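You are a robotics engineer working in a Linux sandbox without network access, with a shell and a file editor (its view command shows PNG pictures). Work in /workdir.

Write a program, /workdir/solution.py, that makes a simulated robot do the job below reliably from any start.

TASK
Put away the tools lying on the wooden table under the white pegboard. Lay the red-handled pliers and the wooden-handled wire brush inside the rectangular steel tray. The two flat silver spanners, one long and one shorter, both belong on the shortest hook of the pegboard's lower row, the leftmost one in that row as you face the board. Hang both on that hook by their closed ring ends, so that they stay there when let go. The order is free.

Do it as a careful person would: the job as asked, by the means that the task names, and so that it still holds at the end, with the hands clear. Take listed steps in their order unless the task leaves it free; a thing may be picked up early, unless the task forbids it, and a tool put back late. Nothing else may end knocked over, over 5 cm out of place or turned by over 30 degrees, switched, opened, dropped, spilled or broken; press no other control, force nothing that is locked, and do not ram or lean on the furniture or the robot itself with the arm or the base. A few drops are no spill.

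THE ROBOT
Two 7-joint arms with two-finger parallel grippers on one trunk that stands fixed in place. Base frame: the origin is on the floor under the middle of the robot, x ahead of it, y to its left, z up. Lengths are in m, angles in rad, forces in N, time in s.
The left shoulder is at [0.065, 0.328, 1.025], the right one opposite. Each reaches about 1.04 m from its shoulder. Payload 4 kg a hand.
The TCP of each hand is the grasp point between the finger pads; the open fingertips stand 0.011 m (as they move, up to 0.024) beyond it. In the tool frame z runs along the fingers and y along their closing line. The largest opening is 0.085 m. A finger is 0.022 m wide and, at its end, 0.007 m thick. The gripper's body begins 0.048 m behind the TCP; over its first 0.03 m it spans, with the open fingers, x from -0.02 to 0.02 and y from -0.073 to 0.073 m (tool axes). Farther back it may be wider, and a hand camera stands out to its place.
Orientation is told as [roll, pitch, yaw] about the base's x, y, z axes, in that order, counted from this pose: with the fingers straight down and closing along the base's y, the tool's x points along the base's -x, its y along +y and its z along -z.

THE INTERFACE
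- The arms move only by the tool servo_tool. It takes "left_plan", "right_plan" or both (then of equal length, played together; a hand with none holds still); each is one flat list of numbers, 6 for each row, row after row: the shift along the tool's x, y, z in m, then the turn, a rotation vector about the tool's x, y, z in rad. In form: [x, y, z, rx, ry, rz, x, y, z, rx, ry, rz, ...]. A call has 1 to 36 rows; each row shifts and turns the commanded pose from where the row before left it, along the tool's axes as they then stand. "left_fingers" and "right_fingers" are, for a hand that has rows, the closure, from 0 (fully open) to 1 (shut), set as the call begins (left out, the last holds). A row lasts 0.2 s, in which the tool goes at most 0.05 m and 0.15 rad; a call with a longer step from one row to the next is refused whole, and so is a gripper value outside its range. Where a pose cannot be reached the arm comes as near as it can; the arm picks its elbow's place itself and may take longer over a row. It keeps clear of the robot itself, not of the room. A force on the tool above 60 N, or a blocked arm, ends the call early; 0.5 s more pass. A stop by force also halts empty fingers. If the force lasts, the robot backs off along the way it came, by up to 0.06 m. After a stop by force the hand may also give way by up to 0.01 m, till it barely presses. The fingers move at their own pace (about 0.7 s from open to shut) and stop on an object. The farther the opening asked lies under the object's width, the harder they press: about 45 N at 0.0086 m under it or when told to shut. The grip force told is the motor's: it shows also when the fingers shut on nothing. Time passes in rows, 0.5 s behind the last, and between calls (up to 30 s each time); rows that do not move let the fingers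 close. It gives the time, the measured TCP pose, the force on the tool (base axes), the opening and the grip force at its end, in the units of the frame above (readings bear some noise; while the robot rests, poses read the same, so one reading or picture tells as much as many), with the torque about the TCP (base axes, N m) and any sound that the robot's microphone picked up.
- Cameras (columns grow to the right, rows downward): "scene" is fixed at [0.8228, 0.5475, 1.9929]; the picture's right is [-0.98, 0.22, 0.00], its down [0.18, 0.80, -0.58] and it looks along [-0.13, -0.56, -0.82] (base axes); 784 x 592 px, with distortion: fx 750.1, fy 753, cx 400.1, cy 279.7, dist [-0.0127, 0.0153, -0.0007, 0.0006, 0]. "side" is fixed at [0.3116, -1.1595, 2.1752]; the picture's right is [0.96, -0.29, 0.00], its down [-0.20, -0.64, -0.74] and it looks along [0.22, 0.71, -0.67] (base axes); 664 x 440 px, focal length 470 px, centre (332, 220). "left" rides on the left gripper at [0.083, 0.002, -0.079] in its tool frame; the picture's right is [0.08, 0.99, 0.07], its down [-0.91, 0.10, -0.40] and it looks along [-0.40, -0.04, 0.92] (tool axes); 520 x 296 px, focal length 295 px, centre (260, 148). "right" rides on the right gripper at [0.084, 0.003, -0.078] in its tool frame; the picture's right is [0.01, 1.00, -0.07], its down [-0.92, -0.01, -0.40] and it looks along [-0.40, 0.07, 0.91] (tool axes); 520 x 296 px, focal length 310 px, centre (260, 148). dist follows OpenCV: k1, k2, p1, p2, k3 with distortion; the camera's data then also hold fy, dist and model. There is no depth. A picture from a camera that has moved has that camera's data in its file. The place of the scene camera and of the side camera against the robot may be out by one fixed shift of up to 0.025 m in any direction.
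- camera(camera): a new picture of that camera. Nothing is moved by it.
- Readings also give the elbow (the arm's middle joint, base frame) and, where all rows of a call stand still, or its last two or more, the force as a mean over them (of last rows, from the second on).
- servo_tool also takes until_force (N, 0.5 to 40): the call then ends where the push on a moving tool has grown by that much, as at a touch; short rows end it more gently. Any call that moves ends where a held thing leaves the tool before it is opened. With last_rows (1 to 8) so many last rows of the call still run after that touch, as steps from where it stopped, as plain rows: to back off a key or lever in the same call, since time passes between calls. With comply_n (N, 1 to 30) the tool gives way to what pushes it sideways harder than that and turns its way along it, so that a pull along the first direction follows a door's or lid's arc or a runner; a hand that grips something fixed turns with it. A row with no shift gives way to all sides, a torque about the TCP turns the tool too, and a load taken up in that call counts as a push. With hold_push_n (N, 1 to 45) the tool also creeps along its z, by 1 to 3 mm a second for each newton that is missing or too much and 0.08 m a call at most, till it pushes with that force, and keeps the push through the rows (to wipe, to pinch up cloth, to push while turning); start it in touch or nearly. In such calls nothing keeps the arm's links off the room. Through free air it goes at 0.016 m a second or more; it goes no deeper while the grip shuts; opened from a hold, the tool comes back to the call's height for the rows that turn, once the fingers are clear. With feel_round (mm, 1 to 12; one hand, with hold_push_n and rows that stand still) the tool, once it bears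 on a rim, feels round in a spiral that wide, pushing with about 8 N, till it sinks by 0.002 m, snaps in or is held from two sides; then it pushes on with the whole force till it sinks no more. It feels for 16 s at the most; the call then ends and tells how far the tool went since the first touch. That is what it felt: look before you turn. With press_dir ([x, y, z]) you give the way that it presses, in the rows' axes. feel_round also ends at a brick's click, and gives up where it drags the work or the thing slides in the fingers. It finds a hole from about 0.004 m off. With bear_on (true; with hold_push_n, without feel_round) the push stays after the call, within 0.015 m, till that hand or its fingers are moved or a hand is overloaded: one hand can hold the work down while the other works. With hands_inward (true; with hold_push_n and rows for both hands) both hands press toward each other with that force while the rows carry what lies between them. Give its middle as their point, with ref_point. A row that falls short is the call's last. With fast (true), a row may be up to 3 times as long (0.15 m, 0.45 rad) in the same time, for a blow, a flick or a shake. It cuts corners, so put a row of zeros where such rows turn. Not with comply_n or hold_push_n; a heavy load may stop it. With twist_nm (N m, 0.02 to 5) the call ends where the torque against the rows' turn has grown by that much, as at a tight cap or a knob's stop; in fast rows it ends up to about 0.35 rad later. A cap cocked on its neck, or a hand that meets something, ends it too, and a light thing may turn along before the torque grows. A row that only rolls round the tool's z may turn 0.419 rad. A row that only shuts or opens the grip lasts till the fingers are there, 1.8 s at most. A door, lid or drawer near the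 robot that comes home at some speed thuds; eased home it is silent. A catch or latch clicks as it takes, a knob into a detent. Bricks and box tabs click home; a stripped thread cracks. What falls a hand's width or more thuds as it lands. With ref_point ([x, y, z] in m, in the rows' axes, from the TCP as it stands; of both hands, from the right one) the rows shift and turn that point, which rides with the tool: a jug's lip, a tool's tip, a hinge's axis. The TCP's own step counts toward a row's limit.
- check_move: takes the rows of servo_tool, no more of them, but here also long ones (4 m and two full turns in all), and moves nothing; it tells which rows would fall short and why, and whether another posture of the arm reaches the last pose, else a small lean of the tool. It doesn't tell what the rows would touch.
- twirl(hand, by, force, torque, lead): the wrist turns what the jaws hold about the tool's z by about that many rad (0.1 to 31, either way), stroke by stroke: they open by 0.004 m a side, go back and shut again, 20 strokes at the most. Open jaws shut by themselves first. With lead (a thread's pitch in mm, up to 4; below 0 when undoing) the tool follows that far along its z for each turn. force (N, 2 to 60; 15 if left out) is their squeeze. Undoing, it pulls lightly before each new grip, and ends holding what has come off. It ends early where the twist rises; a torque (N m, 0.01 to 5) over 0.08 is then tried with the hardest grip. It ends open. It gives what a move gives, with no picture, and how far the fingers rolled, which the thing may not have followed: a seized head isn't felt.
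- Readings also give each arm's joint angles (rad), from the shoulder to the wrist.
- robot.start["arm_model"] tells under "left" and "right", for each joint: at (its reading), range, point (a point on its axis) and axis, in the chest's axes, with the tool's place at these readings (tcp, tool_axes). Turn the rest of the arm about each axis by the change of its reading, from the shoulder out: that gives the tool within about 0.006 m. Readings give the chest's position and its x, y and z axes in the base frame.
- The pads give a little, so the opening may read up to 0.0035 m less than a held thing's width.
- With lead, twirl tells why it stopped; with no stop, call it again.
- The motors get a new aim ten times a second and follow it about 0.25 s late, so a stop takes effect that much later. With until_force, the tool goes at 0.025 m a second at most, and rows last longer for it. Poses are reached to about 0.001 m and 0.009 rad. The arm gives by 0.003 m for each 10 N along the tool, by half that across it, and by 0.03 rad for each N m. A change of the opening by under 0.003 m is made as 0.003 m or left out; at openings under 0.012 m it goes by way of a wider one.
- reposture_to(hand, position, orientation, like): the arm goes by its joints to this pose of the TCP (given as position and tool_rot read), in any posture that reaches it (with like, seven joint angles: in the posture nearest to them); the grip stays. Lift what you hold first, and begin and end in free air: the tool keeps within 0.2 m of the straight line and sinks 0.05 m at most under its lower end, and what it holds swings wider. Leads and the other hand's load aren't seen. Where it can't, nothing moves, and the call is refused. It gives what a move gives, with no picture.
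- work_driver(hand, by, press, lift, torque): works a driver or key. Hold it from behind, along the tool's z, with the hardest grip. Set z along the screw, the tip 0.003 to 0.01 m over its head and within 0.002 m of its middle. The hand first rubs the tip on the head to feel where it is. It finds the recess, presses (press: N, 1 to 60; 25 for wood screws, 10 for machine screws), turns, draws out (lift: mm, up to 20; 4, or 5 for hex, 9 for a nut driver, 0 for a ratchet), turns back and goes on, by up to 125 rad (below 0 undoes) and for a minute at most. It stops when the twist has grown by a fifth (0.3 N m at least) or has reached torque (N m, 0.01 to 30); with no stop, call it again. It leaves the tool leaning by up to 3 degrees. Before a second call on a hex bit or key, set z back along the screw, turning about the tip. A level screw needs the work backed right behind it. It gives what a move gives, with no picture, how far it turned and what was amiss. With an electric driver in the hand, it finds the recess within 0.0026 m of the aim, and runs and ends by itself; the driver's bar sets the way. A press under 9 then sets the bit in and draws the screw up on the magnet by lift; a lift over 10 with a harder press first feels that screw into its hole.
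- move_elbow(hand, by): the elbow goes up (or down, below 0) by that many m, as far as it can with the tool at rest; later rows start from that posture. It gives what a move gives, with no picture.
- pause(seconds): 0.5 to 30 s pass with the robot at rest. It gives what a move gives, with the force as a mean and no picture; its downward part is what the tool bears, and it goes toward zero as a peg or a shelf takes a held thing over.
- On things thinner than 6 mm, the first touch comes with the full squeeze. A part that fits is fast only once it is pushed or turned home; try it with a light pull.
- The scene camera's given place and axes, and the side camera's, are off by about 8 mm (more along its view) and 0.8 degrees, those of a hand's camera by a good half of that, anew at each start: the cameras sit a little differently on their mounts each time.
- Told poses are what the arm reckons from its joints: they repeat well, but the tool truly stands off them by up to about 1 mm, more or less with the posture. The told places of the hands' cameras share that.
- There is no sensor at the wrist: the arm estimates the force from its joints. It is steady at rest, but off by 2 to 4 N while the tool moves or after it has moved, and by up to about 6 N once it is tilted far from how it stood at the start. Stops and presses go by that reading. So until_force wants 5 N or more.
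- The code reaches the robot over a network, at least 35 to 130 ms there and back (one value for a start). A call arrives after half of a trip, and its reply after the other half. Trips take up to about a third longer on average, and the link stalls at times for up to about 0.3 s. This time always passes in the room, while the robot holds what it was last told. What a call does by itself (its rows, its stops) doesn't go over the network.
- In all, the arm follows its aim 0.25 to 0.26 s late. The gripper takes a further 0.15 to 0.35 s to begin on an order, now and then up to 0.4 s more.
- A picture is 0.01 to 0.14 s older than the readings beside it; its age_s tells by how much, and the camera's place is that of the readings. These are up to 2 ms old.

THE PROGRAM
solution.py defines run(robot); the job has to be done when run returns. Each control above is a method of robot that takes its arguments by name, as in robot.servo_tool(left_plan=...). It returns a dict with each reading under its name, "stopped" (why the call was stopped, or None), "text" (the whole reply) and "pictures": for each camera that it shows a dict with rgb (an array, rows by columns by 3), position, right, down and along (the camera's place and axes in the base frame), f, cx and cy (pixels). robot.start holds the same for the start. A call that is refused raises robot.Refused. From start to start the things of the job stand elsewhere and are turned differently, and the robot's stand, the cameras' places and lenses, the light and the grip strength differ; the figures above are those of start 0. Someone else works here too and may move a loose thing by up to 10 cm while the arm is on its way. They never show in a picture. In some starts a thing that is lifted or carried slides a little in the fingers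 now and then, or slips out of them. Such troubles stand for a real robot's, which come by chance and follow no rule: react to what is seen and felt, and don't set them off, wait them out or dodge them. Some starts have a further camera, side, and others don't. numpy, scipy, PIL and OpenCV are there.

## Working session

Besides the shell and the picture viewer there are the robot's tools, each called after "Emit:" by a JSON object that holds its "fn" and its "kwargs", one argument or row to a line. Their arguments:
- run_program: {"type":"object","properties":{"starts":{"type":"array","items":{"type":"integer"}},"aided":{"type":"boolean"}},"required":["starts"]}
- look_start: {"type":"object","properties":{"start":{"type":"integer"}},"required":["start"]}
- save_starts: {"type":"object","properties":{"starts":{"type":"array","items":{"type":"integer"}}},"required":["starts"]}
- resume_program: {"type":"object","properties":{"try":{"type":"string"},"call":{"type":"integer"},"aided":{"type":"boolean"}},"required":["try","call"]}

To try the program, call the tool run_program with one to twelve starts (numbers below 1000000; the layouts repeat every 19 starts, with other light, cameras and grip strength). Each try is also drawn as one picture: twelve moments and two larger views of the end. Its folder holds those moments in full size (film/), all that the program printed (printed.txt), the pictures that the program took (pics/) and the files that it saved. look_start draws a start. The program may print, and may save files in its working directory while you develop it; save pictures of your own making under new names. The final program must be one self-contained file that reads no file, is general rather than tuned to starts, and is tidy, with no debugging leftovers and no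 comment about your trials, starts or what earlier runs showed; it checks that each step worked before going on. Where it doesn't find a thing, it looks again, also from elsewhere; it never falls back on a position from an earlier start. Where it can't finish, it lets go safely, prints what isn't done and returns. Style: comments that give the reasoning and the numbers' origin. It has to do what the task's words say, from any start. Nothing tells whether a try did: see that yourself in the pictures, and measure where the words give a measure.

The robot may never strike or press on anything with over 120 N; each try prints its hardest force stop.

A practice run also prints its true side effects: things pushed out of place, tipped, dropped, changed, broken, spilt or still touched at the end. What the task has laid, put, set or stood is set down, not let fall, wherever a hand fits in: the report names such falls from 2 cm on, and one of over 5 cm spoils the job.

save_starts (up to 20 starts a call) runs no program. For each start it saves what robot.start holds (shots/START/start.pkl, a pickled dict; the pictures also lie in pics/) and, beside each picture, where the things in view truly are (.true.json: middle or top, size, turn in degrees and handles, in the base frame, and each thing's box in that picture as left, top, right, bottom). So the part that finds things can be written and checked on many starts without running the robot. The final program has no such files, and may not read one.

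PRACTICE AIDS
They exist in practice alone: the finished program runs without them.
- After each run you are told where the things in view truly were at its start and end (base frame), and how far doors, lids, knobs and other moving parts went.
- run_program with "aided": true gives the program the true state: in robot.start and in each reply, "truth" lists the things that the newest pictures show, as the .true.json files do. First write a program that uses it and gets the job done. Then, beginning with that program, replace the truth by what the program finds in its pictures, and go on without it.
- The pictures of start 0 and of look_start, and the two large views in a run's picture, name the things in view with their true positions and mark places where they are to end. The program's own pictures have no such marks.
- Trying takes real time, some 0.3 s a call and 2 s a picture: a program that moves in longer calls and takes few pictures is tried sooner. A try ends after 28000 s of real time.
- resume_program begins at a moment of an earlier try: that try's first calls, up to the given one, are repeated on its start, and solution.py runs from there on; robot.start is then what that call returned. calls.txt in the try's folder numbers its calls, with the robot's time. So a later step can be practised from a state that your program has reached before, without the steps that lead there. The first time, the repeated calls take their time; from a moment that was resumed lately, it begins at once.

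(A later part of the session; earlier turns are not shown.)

```bash
cd /workdir/dev; sed -n 1500,1990p final.py
```

```text
            else:
                self.slide((goal - origin)[:3, 3])
        except Trouble:
            if len(self.arm.load):
                self.arm.move(rest=1)  # for fresh readings: a slip may be behind the trouble
                self.check_hold()
                self.put_back(origin)
            raise
        finally:
            self.arm.move(opening=self.grip.opening, rest=1)
            self.arm.withdraw()
            self.arm.move(opening=WIDEST, rest=1)

    def see_again(self):
        """Refine the thing's pose, and tell whether it is still there. From so near, a thing
        may fit its outline with as little as 0.24; the place that it has left has up to 0.12."""
        thing = self.thing
        match = Match([self.arm.look()], thing.shape, thing.pose, thing.scale)
        if match.shares.sum() < 0.3:  # it is behind the fingers
            return True
        if match.likeness < 0.18 or apart(match.pose, thing.pose) > 0.016:
            return False
        if match.likeness > 0.3:
            thing.pose = match.pose
        return True

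    def feel_down(self, at):
        """Lower the open fingers till they touch, and tell how far that is over the surface
        that the thing was taken to lie on."""
        arm, room, thing = self.arm, self.room, self.thing
        floor = shift(z=-thing.shape.fingertips) @ at
        arm.move(shift(z=0.008) @ floor, until_force=12)
        for _ in range(2):  # the force is only estimated, so an early touch has to be felt twice
            if arm.move(shift(z=-0.012) @ floor, speed=FEELING, until_force=6):
                return -0.002  # there is air under the fingers, so they may as well grip deeper
            rise = within(thing.pose, place(arm.pose, hand_corners(self.grip.opening)))[:, 2].min()
            if rise < 0.002:
                break
        # The thinnest shaft is 6 mm thick; by sight alone, heights are known only about that well.
        by_sight = room.is_perched(thing) or not room.table_touched
        if rise > max(0.005, 0.4 * thing.shape.top) + 0.003 * by_sight:
            raise Trouble(f"a finger came down on something next to the {thing.name}")
        if (by_sight or rise < -0.002) and not room.is_perched(thing):
            room.note_touch(room.table + rise)
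        return rise

    def reach_down(self):
        arm, thing, grip, shape = self.arm, self.thing, self.grip, self.thing.shape

        def aim_anew():
            if not self.see_again():
                raise Mishap(f"the {thing.name} must have been moved")
            return thing.pose @ grip.pose

        at = thing.pose @ grip.pose
        if not arm.travel(shift(z=0.1) @ at, at):
            raise Trouble(f"the {arm.side} hand doesn't get to the {thing.name}")
        just_above = shift(z=shape.top - shape.fingertips + 0.012) @ aim_anew()
        if not arm.move(just_above, opening=grip.opening, until_force=12):
            raise Trouble(f"something is in the way to the {thing.name}")
        at = aim_anew()
        if shape.fingertips < 0.008:
            arm.move(shift(z=self.feel_down(at)) @ at, speed=0.03)
            return
        # For a tall thing sight is good enough, and lower down the brush's bristles splay out.
        arm.move(at, until_force=12)
        if not arm.is_at(at):
            raise Trouble(f"a finger came down on something next to the {thing.name}")

    def close(self):
        self.arm.move(opening=0, rest=4)
        if abs(self.arm.read("width") - self.grip.width) > 0.005:
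            raise Trouble(f"the fingers didn't close on the {self.thing.name} as planned")

    def slide(self, way):
        arm, thing = self.arm, self.thing
        if self.grip.purpose == "drag":
            self.close()
        start, slack = shift(z=0.002) @ arm.aim, RAKE_GAP * (self.grip.purpose == "rake")
        arm.move(start, speed=0.03)
        arm.move(shift(*way + slack * unit(way)) @ start, until_force=12)
        thing.pose = shift(*way) @ thing.pose
        self.let_go(shift(z=0.06) @ arm.aim)

    def pick_up(self):
        arm, thing, shape = self.arm, self.thing, self.thing.shape
        self.close()
        self.see_again()
        self.held, thing.pose = np.linalg.inv(arm.pose) @ thing.pose, None
        thing.may_be_perched = True  # until it is set down as planned
        self.room.laid = [tool for tool in self.room.laid if tool is not thing]
        arm.load = place(self.held, np.vstack([thing.footprint, thing.footprint + shape.top * Z]))
        arm.move(shift(z=0.02) @ arm.aim, speed=0.03)

    def holds(self):
        return self.arm.read("width") > 0.004

    def check_hold(self):
        self.thing.last_seen = (self.arm.pose @ self.held)[:3, 3]
        if not self.holds():
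            self.arm.load = NOTHING
            self.thing.slips += 1
            raise Mishap(f"the {self.thing.name} slipped from the fingers")

    def carry(self, *path):
        self.check_hold()
        self.arm.withdraw()
        self.check_hold()
        arrived = self.arm.travel(*path)
        self.check_hold()
        if not arrived:
            raise Trouble(f"the hand doesn't get the {self.thing.name} to its place")

    def lower(self, at):
        """Lower the load till it rests, and tell whether that is where it should."""
        self.arm.move(shift(z=0.05) @ at, speed=0.1)
        self.check_hold()
        self.arm.move(shift(z=-0.003) @ at, until_force=8)
        self.check_hold()
        return self.arm.pose[2, 3] - at[2, 3] < 0.012

    def let_go(self, away, by=LETTING_GO):
        self.arm.move(opening=max(self.grip.width, self.arm.read("width")) + by, rest=4)
        self.arm.load = NOTHING
        self.arm.move(away, speed=0.06)

    def put_back(self, origin):
        at = origin @ self.grip.pose
        if self.arm.travel(shift(z=0.13) @ at, at):
            self.arm.move(shift(z=0.05) @ at, speed=0.1)
        if self.holds():  # from wherever it has got to, the load goes down till it rests
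            drop = self.arm.aim[2, 3] - at[2, 3] + 0.003
            self.arm.move(shift(z=-drop) @ self.arm.aim, until_force=8)
        self.thing.pose, self.thing.last_seen = origin, self.arm.pose[:3, 3]
        self.let_go(shift(z=0.06) @ self.arm.aim)

    def check_tray(self):
        """Past the load only a part of the rim shows, so the tray counts as moved only if its
        rim fits clearly better elsewhere."""
        tray, views = self.room.tray, [self.arm.look(self.arm.load)]
        old = Match(views, tray.shape, tray.pose, tray.scale)
        poses = candidates(self.room, views, tray.shape, tray.scale) if old.likeness < SURE else []
        matches = [old] + [Match(views, tray.shape, pose, tray.scale) for pose in poses]
        best = max((match for match in matches if match.shares.sum() >= 0.8 * old.shares.sum()),
                   key=lambda match: match.likeness + 0.15 * (match is old))
        if np.linalg.norm((best.pose - tray.pose)[:3, 3]) > 0.015 or best.likeness < 0.15:
            tray.pose = None
            raise Trouble("the tray is no longer where it was")

    def lay(self, goal):
        arm, room = self.arm, self.room
        at = goal @ np.linalg.inv(self.held)
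        self.carry(shift(z=0.13) @ at, at)
        into_tray = room.is_over_tray(goal[None, :3, 3])
        if into_tray:
            self.check_tray()
        if not self.lower(at):
            raise Trouble(f"the {self.thing.name} came down on something")
        self.let_go(shift(z=0.06) @ arm.aim)
        self.thing.pose = room.laid_flat(goal)
        self.thing.may_be_perched = False
        if into_tray:
            room.laid.append(self.thing)

    def see_ring(self):
        """Measure where the ring is in the hand, and tell how far that is from what was thought."""
        before = self.held @ self.thing.ring
        self.held, likeness = ring_in_hand(self.arm.look(), self.thing, self.held)
        change = step_between(before, self.held @ self.thing.ring)
        if likeness < 0.31:  # true fits have 0.35 to 0.6, false ones up to 0.29
            raise Trouble(f"the {self.thing.name}'s ring isn't to be seen in the hand")
        return np.linalg.norm(change[:3])

    def hang(self):
        arm, self.thing.prong = self.arm, self.room.free_prong

        def way():
            return self.planner.onto_hook(self.held @ self.thing.ring)

        self.carry(*way())
        for _ in range(4):
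            # The ring is measured before the bare board, and again right before the tip.
            self.see_ring()
            if not arm.move(*way()[:2], speed=0.04):
                break
            if self.see_ring() < 0.004 and self.thread(way()):
                self.let_go(arm.aim @ shift(z=-0.07), by=0.018)  # with room for it to swing
                self.room.hung.append(self.thing)
                return
            arm.move(way()[0], speed=0.04)
            self.check_hold()
        self.check_hold()
        raise Trouble(f"the {self.thing.name}'s ring doesn't go onto the hook")

    def thread(self, way):
        """Lead the ring along the prong, and tell whether the prong then bears it: within the
        hole's radius, lowering has to meet a force. If not, go back the way it came."""
        arm = self.arm
        arm.move(*way[1:], speed=0.025, until_force=10)
        self.check_hold()
        reached = np.argmin([apart(arm.pose, pose) for pose in way])
        if reached >= len(way) - 3:  # past the tip
            arm.move(shift(z=-0.018) @ arm.aim, speed=FEELING, until_force=7)
            self.check_hold()
            if arm.reply["stopped"]:
                return True
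        arm.move(*way[reached:0:-1], speed=0.025, until_force=15)
        self.check_hold()
        return bool(arm.reply["stopped"])  # a ring that can't be drawn off is on the prong


# --------------------------------------------------------------------------------------
# The job.
# --------------------------------------------------------------------------------------

AHEAD = np.array([0, -0.5, 0, 2.1, 0, -0.35, 0])  # a level camera, on a hand kept near the trunk
# Azimuth, elevation and roll of views, for the board after an added distance. Only the
# changes of roll and distance tell the mount's error from the board's place.
BOARD_VIEWS = ((0.2, -0.25, 0.15, -0.8), (0, -0.2, -0.3, 0),
               (0.2, 0.25, -0.3, 0.8), (0, 0.25, 0.2, 0))
HOOK_VIEWS = ((0.45, -0.15, 0), (0, -0.5, 0.4), (-0.45, -0.15, 0), (0, 0.3, -0.3))
# Views from 0.48 m at these points (in the hook's axes) overlap, and cover the table. The
# strip under the board's shelf is only searched for a thing that is missing.
TABLE_SPOTS = [(-0.35, -0.05), (-0.5, -0.25), (-0.33, -0.4), (-0.5, -0.55), (-0.45, -0.78)]
BACK_SPOTS = [(-0.1, -0.1), (-0.1, -0.55)]


class Job:
    def __init__(self, robot):
        self.room = Room()
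        self.arms = [Arm(robot, side, self.room) for side in ("left", "right")]
        self.busy = None

    def use(self, arm):
        """One arm works at a time, and the other keeps out of its way."""
        if self.busy not in (None, arm):
            self.busy.withdraw()
            if not (self.busy.swing(PARKED) or self.busy.swing(PARKED)):
                raise Trouble(f"the {self.busy.side} arm doesn't get out of the way")
        self.busy = arm
        return arm

    def by_distance(self, point):
        return sorted(self.arms, key=lambda arm: np.linalg.norm(arm.kin.shoulder - point))

    def survey(self):
        for arm in self.arms[::-1]:
            self.use(arm).reposture(arm.kin.forward(UNFOLDED)[0], UNFOLDED)
        for step in (self.find_board, self.find_hook, self.calibrate_second_arm, self.find_table):
            for aside in (0, 0.07, -0.07):  # a step that fails looks again from elsewhere
                try:
                    step(aside)
                    break
                except Trouble as trouble:
                    print(f"Looking again: {trouble}.")
            else:
                raise Trouble("the workplace can't be made out")

    def find_board(self, aside):
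        """Look round from left to right, and so meet the board's left edge first."""
        arm, views, guesses = self.use(self.arms[aside > 0]), [], []
        for azimuth in (-0.75, -0.15, 0.45, 1.05):
            arm.swing(np.r_[azimuth + 3 * aside, AHEAD[1:]])
            views.append(arm.look())
            guesses.append(guess_board(views[-1]))
            if guesses[-1][0] > 120:  # most of the board
                break
        count, plane = max(guesses, key=lambda guess: guess[0])
        if count < 70:  # fewer holes leave the plane uncertain
            raise Trouble("no pegboard is in sight")
        holes = np.vstack([spots[regular(spots, HOLE_PITCH)[0] > 0.6]
                           for spots in (view.holes_on(plane) for view in views)])
        left, middle = holes[:, 0].max(), np.percentile(holes[:, 1], [2, 98]).mean()
        self.room.board = plane @ shift(0, left - 0.05, middle)
        self.arms = self.by_distance(self.room.board[:3, 3])

    def calibrate(self, arm, aside):
        """Calibrate a hand camera on the board, and return its views and what they show."""
        board = self.room.board
        target = place(board, [[0, aside, -0.02]])[0]
        ahead, left, _ = -within(board, arm.kin.shoulder) + aside * Y
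        azimuth = heading(board) + 0.8 * np.arctan2(left, ahead)  # nearly as the shoulder sees it
        nearest, distances = max(0.3, np.hypot(ahead, left) - 0.8), np.arange(0.3, 1, 0.02)
        views = [self.use(arm).look_from(gaze(target, distances, azimuth + off, *rest),
                                         30 * abs(distances - nearest - farther))
                 for farther, off, *rest in BOARD_VIEWS]
        error, plane, holes = adjust(views, board, 0.05 if arm is self.arms[0] else 0.001)
        arm.mount_error = arm.mount_error @ error
        between = place(plane, np.insert(holes + HOLE_PITCH / 2, 0, 0, axis=1))
        whites = [view.sample(hues(view.rgb), between)[view.sample(view.clear, between) > 0.99]
                  for view in views]
        arm.white = np.median(np.vstack(whites), 0)
        return views, plane, holes

    def calibrate_second_arm(self, aside):
        """It looks at the part of the board that is nearest to its shoulder."""
        _, opposite, _ = within(self.room.board, self.arms[1].kin.shoulder)
        self.calibrate(self.arms[1], np.clip(opposite, -0.55, -0.15) + aside)

    def find_hook(self, aside):
        """The hook is sought along the board's left edge, under the upper row. The camera that
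        will watch the rings measures it, so that its errors cancel."""
        room, arm = self.room, self.arms[0]
        views, plane, holes = self.calibrate(arm, aside - 0.13)
        room.board = plane @ shift(0, holes[:, 0].max() - 0.05)
        guesses = fit_hook(views, room.board,
                           np.arange(-0.13, 0.08, 0.003), np.arange(-0.22, 0.1, 0.003))
        _, guess = max(guesses, key=lambda guess: guess[0])
        target = place(guess, [[-0.03, 0, 0]])[0]
        # The nearer the better; in order to reach, the camera may stand and look a little aside.
        distance, around, askance = lattice(np.arange(0.2, 0.4, 0.02), np.arange(-2, 3) * 0.15,
                                            [-0.4, 0, 0.4]).T
        costs = 30 * distance + 8 * abs(around) + abs(askance)
        close = [arm.look_from(gaze(target, distance, heading(guess) + off + around, *rest)
                               @ turn(Y, askance), costs) for off, *rest in HOOK_VIEWS]
        error, plane, _ = adjust(views + close, guess, 0.05)
        arm.mount_error = arm.mount_error @ error
        near = np.arange(-0.02, 0.021, 0.002)
        (likeness, hook), *_ = fit_hook(close, plane, near, near)
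        if likeness < 0.18:  # the hook has 0.25 to 0.4, a patch of holes up to 0.1
            raise Trouble("the short hook isn't at the board's left edge")
        room.board = hook

    def look_down(self, points, distance, azimuth, variety=0.0, apart_from=()):
        """A view of points on the table, best from above and with its long side across the
        azimuth. They are kept out of the picture's lowest third, where the fingers are."""
        room = self.room
        middle = within(room.ground, np.mean(points, 0)).clip([-0.7, -0.95, 0], [-0.06, 0.15, 0.12])
        middle, = place(room.ground, [middle])
        around, elevation, farther = lattice(
            np.arange(-180, 180, 30) * DEG, np.arange(-85, -50, 10) * DEG,
            [0, 0.1, 0.2] if apart_from else [0]).T
        cameras = gaze(middle, distance + farther, azimuth + around, elevation) @ turn(X, -7 * DEG)
        _, down, depth = place(np.linalg.inv(cameras), points).T
        costs = (2 * np.sin(around) ** 2 + 4 * (elevation + 85 * DEG) ** 2 + 15 * farther
                 + 10 * (down > 0.09 * depth).mean(0) + variety * CHANCE.random(len(around)))
        for view in apart_from:  # lines of sight 0.5 rad apart give depths to about 2 mm
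            sights = unit(middle - cameras[:, :3, 3]) - unit(middle - view.pose[:3, 3])
            costs += 20 * (0.5 - np.linalg.norm(sights, axis=1)).clip(0)
        return self.use(self.by_distance(middle)[0]).look_from(cameras, costs, OFF_BOARD)

    def spots(self, spots, aside):
        """These spots of the table, those of the arm at work first."""
        spots = place(self.room.ground, [(x + aside / 2, y + aside, 0) for x, y in spots])
        return sorted(spots, key=lambda spot: self.by_distance(spot)[0] is not self.busy)

    def look_over(self, spots):
        return [self.look_down([spot], 0.48, heading(self.room.board)) for spot in spots]

    def take_in(self, *views):
        """Note what the views show, and return the things seen."""
        room = self.room
        things = [thing for thing in (room.tray, *room.tools) if thing not in room.hung]
        seen = locate(room, views, things)
        room.note_clutter(views)
        return seen

    def find_table(self, aside):
        views = self.look_over(self.spots(TABLE_SPOTS, aside))
        self.room.table = table_height(self.room, views)
        seen = self.take_in(*views)
        if self.room.tray not in seen:
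            raise Trouble("the tray isn't to be seen")
        self.room.note_table_edges()

    def look_in_space(self, thing, view, aim, *guesses):
        """Look again from two more sides, and tell whether the thing is there at any height."""
        views = [view]
        while len(views) < 3:
            views.append(self.look_down(*aim, apart_from=views))
        locate_in_space(self.room, views, thing, *guesses)
        return thing.pose is not None

    def look_closely(self, thing, variety=0.0):
        """Tell whether a picture that the thing nearly fills shows it."""
        before = thing.pose
        if before is None:
            return False
        distance = 0.42 if thing is self.room.tray else 0.32
        aim = place(before, thing.outline), distance, heading(before) + np.pi / 2, variety
        view = self.look_down(*aim)
        seen = thing in self.take_in(view)
        if thing.may_be_perched:
            return self.look_in_space(thing, view, aim, before, thing.pose)
        return seen

    def look_around(self, thing, spot, variety):
        """Tell whether the thing is within some 20 cm of a spot."""
        aim = [(*spot[:2], self.room.table + 0.06)], 0.48, heading(self.room.board), variety
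        view = self.look_down(*aim)
        self.take_in(view)
        if self.look_closely(thing, variety + 1):
            return True
        return (thing.may_be_perched and self.look_in_space(thing, view, aim)
                and self.look_closely(thing, variety + 1))

    def find(self, thing, variety):
        """Look where the thing was, around that place, on the hook, over the whole table, and
        last on top of all that stands there."""
        room = self.room
        if self.look_closely(thing, variety):
            return True
        if thing.last_seen is not None and self.look_around(thing, thing.last_seen, variety):
            return True
        if thing in room.spanners:
            self.inspect_hook()
            if thing in room.hung:
                return True
        spots = self.spots(BACK_SPOTS + TABLE_SPOTS, CHANCE.uniform(-0.07, 0.07))
        self.take_in(*self.look_over(spots))
        if self.look_closely(thing, variety + 2):
            return True
        thing.may_be_perched = thing is not room.tray
        if thing.last_seen is not None:
            spots.sort(key=lambda spot: np.linalg.norm(spot - thing.last_seen))
        return any(self.look_around(thing, spot, variety + 1) for spot in spots)

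    def inspect_hook(self):
        """Note which spanners hang. From the left neither hides the other: with its shadow one
        shaft looks 26 to 39 mm wide, and two 58 to 65. Only the long one reaches below 0.21 m."""
        room, (long, short) = self.room, self.room.spanners
        distance, off, elevation = lattice(np.arange(0.32, 0.5, 0.03), [-0.35, -0.22, -0.1],
                                           [-0.3, -0.15, 0]).T
        middle, = place(room.board, [[-0.03, 0, -0.11]])
        view = self.use(self.arms[0]).look_from(
            gaze(middle, distance, heading(room.board) + off, elevation),
            30 * abs(distance - 0.38) + 10 * abs(off + 0.22) + 5 * abs(elevation + 0.15))
        shafts = dark_width(view, room.board, 0.11, 0.17)
        low = dark_width(view, room.board, 0.21, 0.235)
        room.hung = [long] if low > 0.02 else []
        if round(shafts / 0.031) > len(room.hung):
            room.hung.append(short)
        room.hung = [spanner for spanner in room.hung if spanner.pose is None]

    def is_done(self, tool):
        return tool in self.room.hung or (tool in self.room.laid and self.room.lies_in_tray(tool))

    def put_away(self, tool, cost_limit):
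        room, variety, failures = self.room, 0.0, 0
        for _ in range(8):
            if self.is_done(tool):
                return
            try:
                if room.tray.pose is None or failures:
                    self.find(room.tray, variety)
                if not self.find(tool, variety):
                    print(f"No sign of the {tool.name} on the table.")
                    return
                if room.tray.pose is None or self.is_done(tool):
                    continue
                planner = Planner(room, tool)
                cost, arm, grip, goal = planner.next_move(self.arms, variety)
                if cost * (1 + failures) > cost_limit:  # a tight move isn't forced again and again
                    return
                Handling(planner, self.use(arm), grip).bring_to(goal)
                if tool in room.hung:
                    self.inspect_hook()
                elif tool in room.laid:
                    self.look_closely(room.tray)
            except Trouble as trouble:
                print(f"Trying again: {trouble}.")
                variety += 0.4
                if not isinstance(trouble, Mishap):
                    variety, failures, tool.may_be_perched = variety + 1, failures + 1, True

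    def do(self):
        self.survey()
        # A tool that is hemmed in waits for the second round, when the others are out of its way.
        # Then fingers may try where the map shows no room, as it draws tall things too wide.
        for cost_limit in (HEMMED_IN, 100, 150):
            for tool in self.room.tools:
                self.put_away(tool, cost_limit)
            # Later work may have undone earlier work.
            self.find(self.room.tray, 0)
            self.inspect_hook()
            if all(map(self.is_done, self.room.tools)):
                return


def run(robot):
    job = Job(robot)
    try:
        job.do()
    except Trouble as trouble:
        print(f"Giving up: {trouble}.")
    left = [tool.name for tool in job.room.tools if not job.is_done(tool)]
    print(f"Not put away: {', '.join(left)}." if left else "All four tools are put away.")
```

```bash
cd /workdir/dev; cat jv.py; ls; ls parts; grep -n "DEV" -r parts | head -40; cat mk.sh
```

```text
from dv import *
def jobs(*pats):
    for pat in pats:
        for f in sorted(glob.glob(f'/workdir/runs/{pat}/job.pkl')): yield f.split('/')[-2],pickle.load(open(f,'rb'))
def job(pat): return next(jobs(pat))[1]
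def JV(c,way=True):
    a=FA();a.mount_error=c['E'];a.pose=c['tool'];a.width=c['width'];a.white=c['white'];return View(c,a,*(c['way'] if way else()))
def JR(st):
    st=st.get('state',st);r=Room();r.board=st['board'];r.table=st['table'];r.by={t.name:t for t in [r.tray]+r.tools}
    for n,(p,s,k) in st['things'].items(): t=r.by[n];t.pose,t.scale,t.shape=p,s,t.shapes[k];r.by[KEY[n]]=t
    r.hung=[r.by[n] for n in st['hung']];r.laid=[r.by[n] for n in st['laid']]
    r.covered,r.pale,r.green,r.off_table,r.beside_table=np.unpackbits(st['maps']).reshape(5,*r.covered.shape)>0
    return r
def JA(J,room):
    class R: pass
    r=R();r.start=dict(J['start']);r.start['pictures']={}
    for h in('left','right'):
        c=[c for c in J['views'] if c['cam']==h][-1];r.start['pictures'][h]=c
    arms=[]
    for h in('left','right'):
        a=Arm(r,h,room);c=r.start['pictures'][h];a.mount=np.linalg.inv(c['tool'])@told_pose(c);a.mount_error=c['E'];arms.append(a)
    return sorted(arms,key=lambda a:np.linalg.norm(a.kin.shoulder-room.board[:3,3]))
def shown(J,i,k=1):
    c=J['views'][i];v=JV(c);nxt=J['views'][i+1]['state'] if i+1<len(J['views']) else J['end']
    r=JR(nxt);im=draw(v,*[place(t.pose,t.outline) for t in r.lying()],k=k) if r.board is not None else np.uint8(v.rgb)
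    cv2.putText(im,'%d t%.0f %s'%(i,c['t'],c['tag'][5:45]),(3,13),0,.45,(255,255,0),1);return im
def moves(J,t0,t1):
    for k,m in enumerate(J['moves'],1):
        if 'refused' in m: print(k,m['call'],m['tag'],m['refused'][:150]);continue
        if m['call']!='camera' and t0<=m['t']<=t1:
            h=m['side'];print(k,m['t'],m['call'][:5],h[0],m['tag'][:34],np.round(m[h+'_position'],3).tolist(),'F',m[h+'_contact_force'],'w',m[h+'_width'],np.round(m[h+'_joint angles'],1).tolist(),(m['stopped'] or '')[:70],m.get('heard') or '')
if __name__=='__main__':
    J=job(sys.argv[1]);t0,t1=map(float,sys.argv[2:4]);w=sys.argv[4] if len(sys.argv)>4 else 'mv'
    if 'm' in w: moves(J,t0,t1)
    if 'v' in w:
        ims=[shown(J,i) for i,c in enumerate(J['views']) if t0<=c['t']<=t1][:12]
        if ims: montage(ims,min(3,len(ims)))
a.png
ba0.py
ba5.pkl
base0.py
dv.py
e1.py
e10.py
e11.py
e12.py
e13.py
e2.py
e3.py
e4.py
e5.py
e6.py
e7.py
e8.py
e9.py
ed.py
exparm.py
expbase.py
fin.sh
final.py
hk0.py
hk1.py
hungdata.pkl
jv.py
lib.py
m_scene_0.png
m_scene_12.png
m_scene_18.png
m_scene_6.png
m_side_0.png
m_side_12.png
m_side_18.png
m_side_6.png
mk.sh
mke.sh
notes.py
p1.py
p10.py
p11.py
p12.py
p13.py
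p14.py
p15.py
p16.py
p17.py
p18.py
p19.py
p2.py
p20.py
p21.py
p3.py
p4.py
p5.py
p6.py
p7.py
p8.py
p9.py
parts
parts_027
parts_028
parts_029
parts_030
parts_031
parts_bak1
perchdata.pkl
perchdata2.pkl
shim.py
show.py
stress.py
stress2.py
t1.py
t10.py
t11.py
t12.py
t13.py
t14.py
t15.py
t16.py
t17.py
t18.py
t19.py
t2.py
t20.py
t21.py
t22.py
t23.py
t24.py
t25.py
t26.py
t27.py
t28.py
t29.py
t3.py
t30.py
t31.py
t32.py
t33.py
t4.py
t40.py
t41.py
t42.py
t43.py
t44.py
t45.py
t46.py
t47.py
t48.py
t49.py
t5.py
t50.py
t51.py
t52.py
t53.py
t54.py
t55.py
t56.py
t57.py
t58.py
t59.py
t6.py
t60.py
t61.py
t62.py
t63.py
t7.py
t8.py
t9.py
truthroom.py
util.py
10_geom.py
20_kin.py
25_view.py
30_arm.py
40_board.py
50_things.py
60_room.py
65_find.py
67_hook.py
70_plan.py
80_handle.py
90_job.py
parts/80_handle.py:37:                note("put back")  # DEV
parts/80_handle.py:50:        note("%.2f/%.0f" % (match.likeness, apart(match.pose, thing.pose) * 1e3))  # DEV
parts/80_handle.py:67:                note("notouch")  # DEV
parts/80_handle.py:70:            note("z%.1f" % (rise * 1e3))  # DEV
parts/80_handle.py:106:        note("w%.1f" % (self.arm.read("width") * 1e3))  # DEV
parts/80_handle.py:117:        note("slid %.0f/%.0f" % (np.linalg.norm((arm.pose - start)[:3, 3]) * 1e3, np.linalg.norm(way) * 1e3))  # DEV
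parts/80_handle.py:156:        note("dz%.0f" % ((self.arm.pose - at)[2, 3] * 1e3))  # DEV
parts/80_handle.py:183:        note("tray %.2f/%.0f" % (best.likeness, np.linalg.norm((best.pose - tray.pose)[:3, 3]) * 1e3))  # DEV
parts/80_handle.py:208:        note("ring %.2f" % likeness, (change[:3] * 1e3).round().astype(int))  # DEV
parts/80_handle.py:244:            note("bear", reached, bool(arm.reply["stopped"]), round((arm.pose - way[reached])[2, 3] * 1e3))  # DEV
parts/80_handle.py:249:        note("BACK", reached, bool(arm.reply["stopped"]))  # DEV
parts/90_job.py:65:        note("board", int(count), self.arms[0].side)  # DEV
parts/90_job.py:83:        note("cal", adjust.info[0], "Ez%.1f/%.1f" % (adjust.info[2][2], adjust.info[3][2]))  # DEV
parts/90_job.py:99:        note("hook", *("%.2f" % g[0] for g in guesses))  # DEV
parts/90_job.py:112:        note("Ez%.1f" % adjust.info[2][2], "%.2f" % likeness, place(hook, [[-0.0334, 0, 0.005]])[0].round(3))  # DEV
parts/90_job.py:155:        note("table %.3f" % self.room.table, *("%s%.2f" % (t.name[0], t.likeness) for t in seen))  # DEV
parts/90_job.py:183:        note("wide")  # DEV
parts/90_job.py:204:        note("all")  # DEV
parts/90_job.py:226:        note("hung %.0f/%.0f" % (shafts * 1e3, low * 1e3))  # DEV
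parts/90_job.py:240:            note("\n" + tool.name)  # DEV
parts/90_job.py:251:                note("%.2f" % tool.likeness, arm and grip.purpose + arm.side[0].upper() + "%.0f(%.0f)" % (np.arcsin(grip.pose[2, 0]) / DEG, cost))  # DEV
parts/30_arm.py:110:            note("ELBOW", self.joints)  # DEV
parts/30_arm.py:144:            note("REPOSTURE")  # DEV
parts/65_find.py:171:    note("3d %.2f" % best, thing.pose is None or ((place(thing.pose, ENDS)[:, 2] - room.table) * 1e3).round().astype(int))  # DEV
parts/40_board.py:80:    adjust.info = (len(a), np.median(np.abs(fit.fun[:2 * len(a)])) / 2, (x * spread)[:8] * 1e3, np.sqrt(np.diag(np.linalg.inv(fit.jac.T @ fit.jac)))[:8] * spread[:8] * 1e3)  # DEV
parts/50_things.py:61:        self.likeness = match.likeness  # DEV
cat parts/*.py shim.py > lib.py; cp lib.py ../solution.py; python -m pyflakes lib.py 2>/dev/null; python -c "import lib"
```

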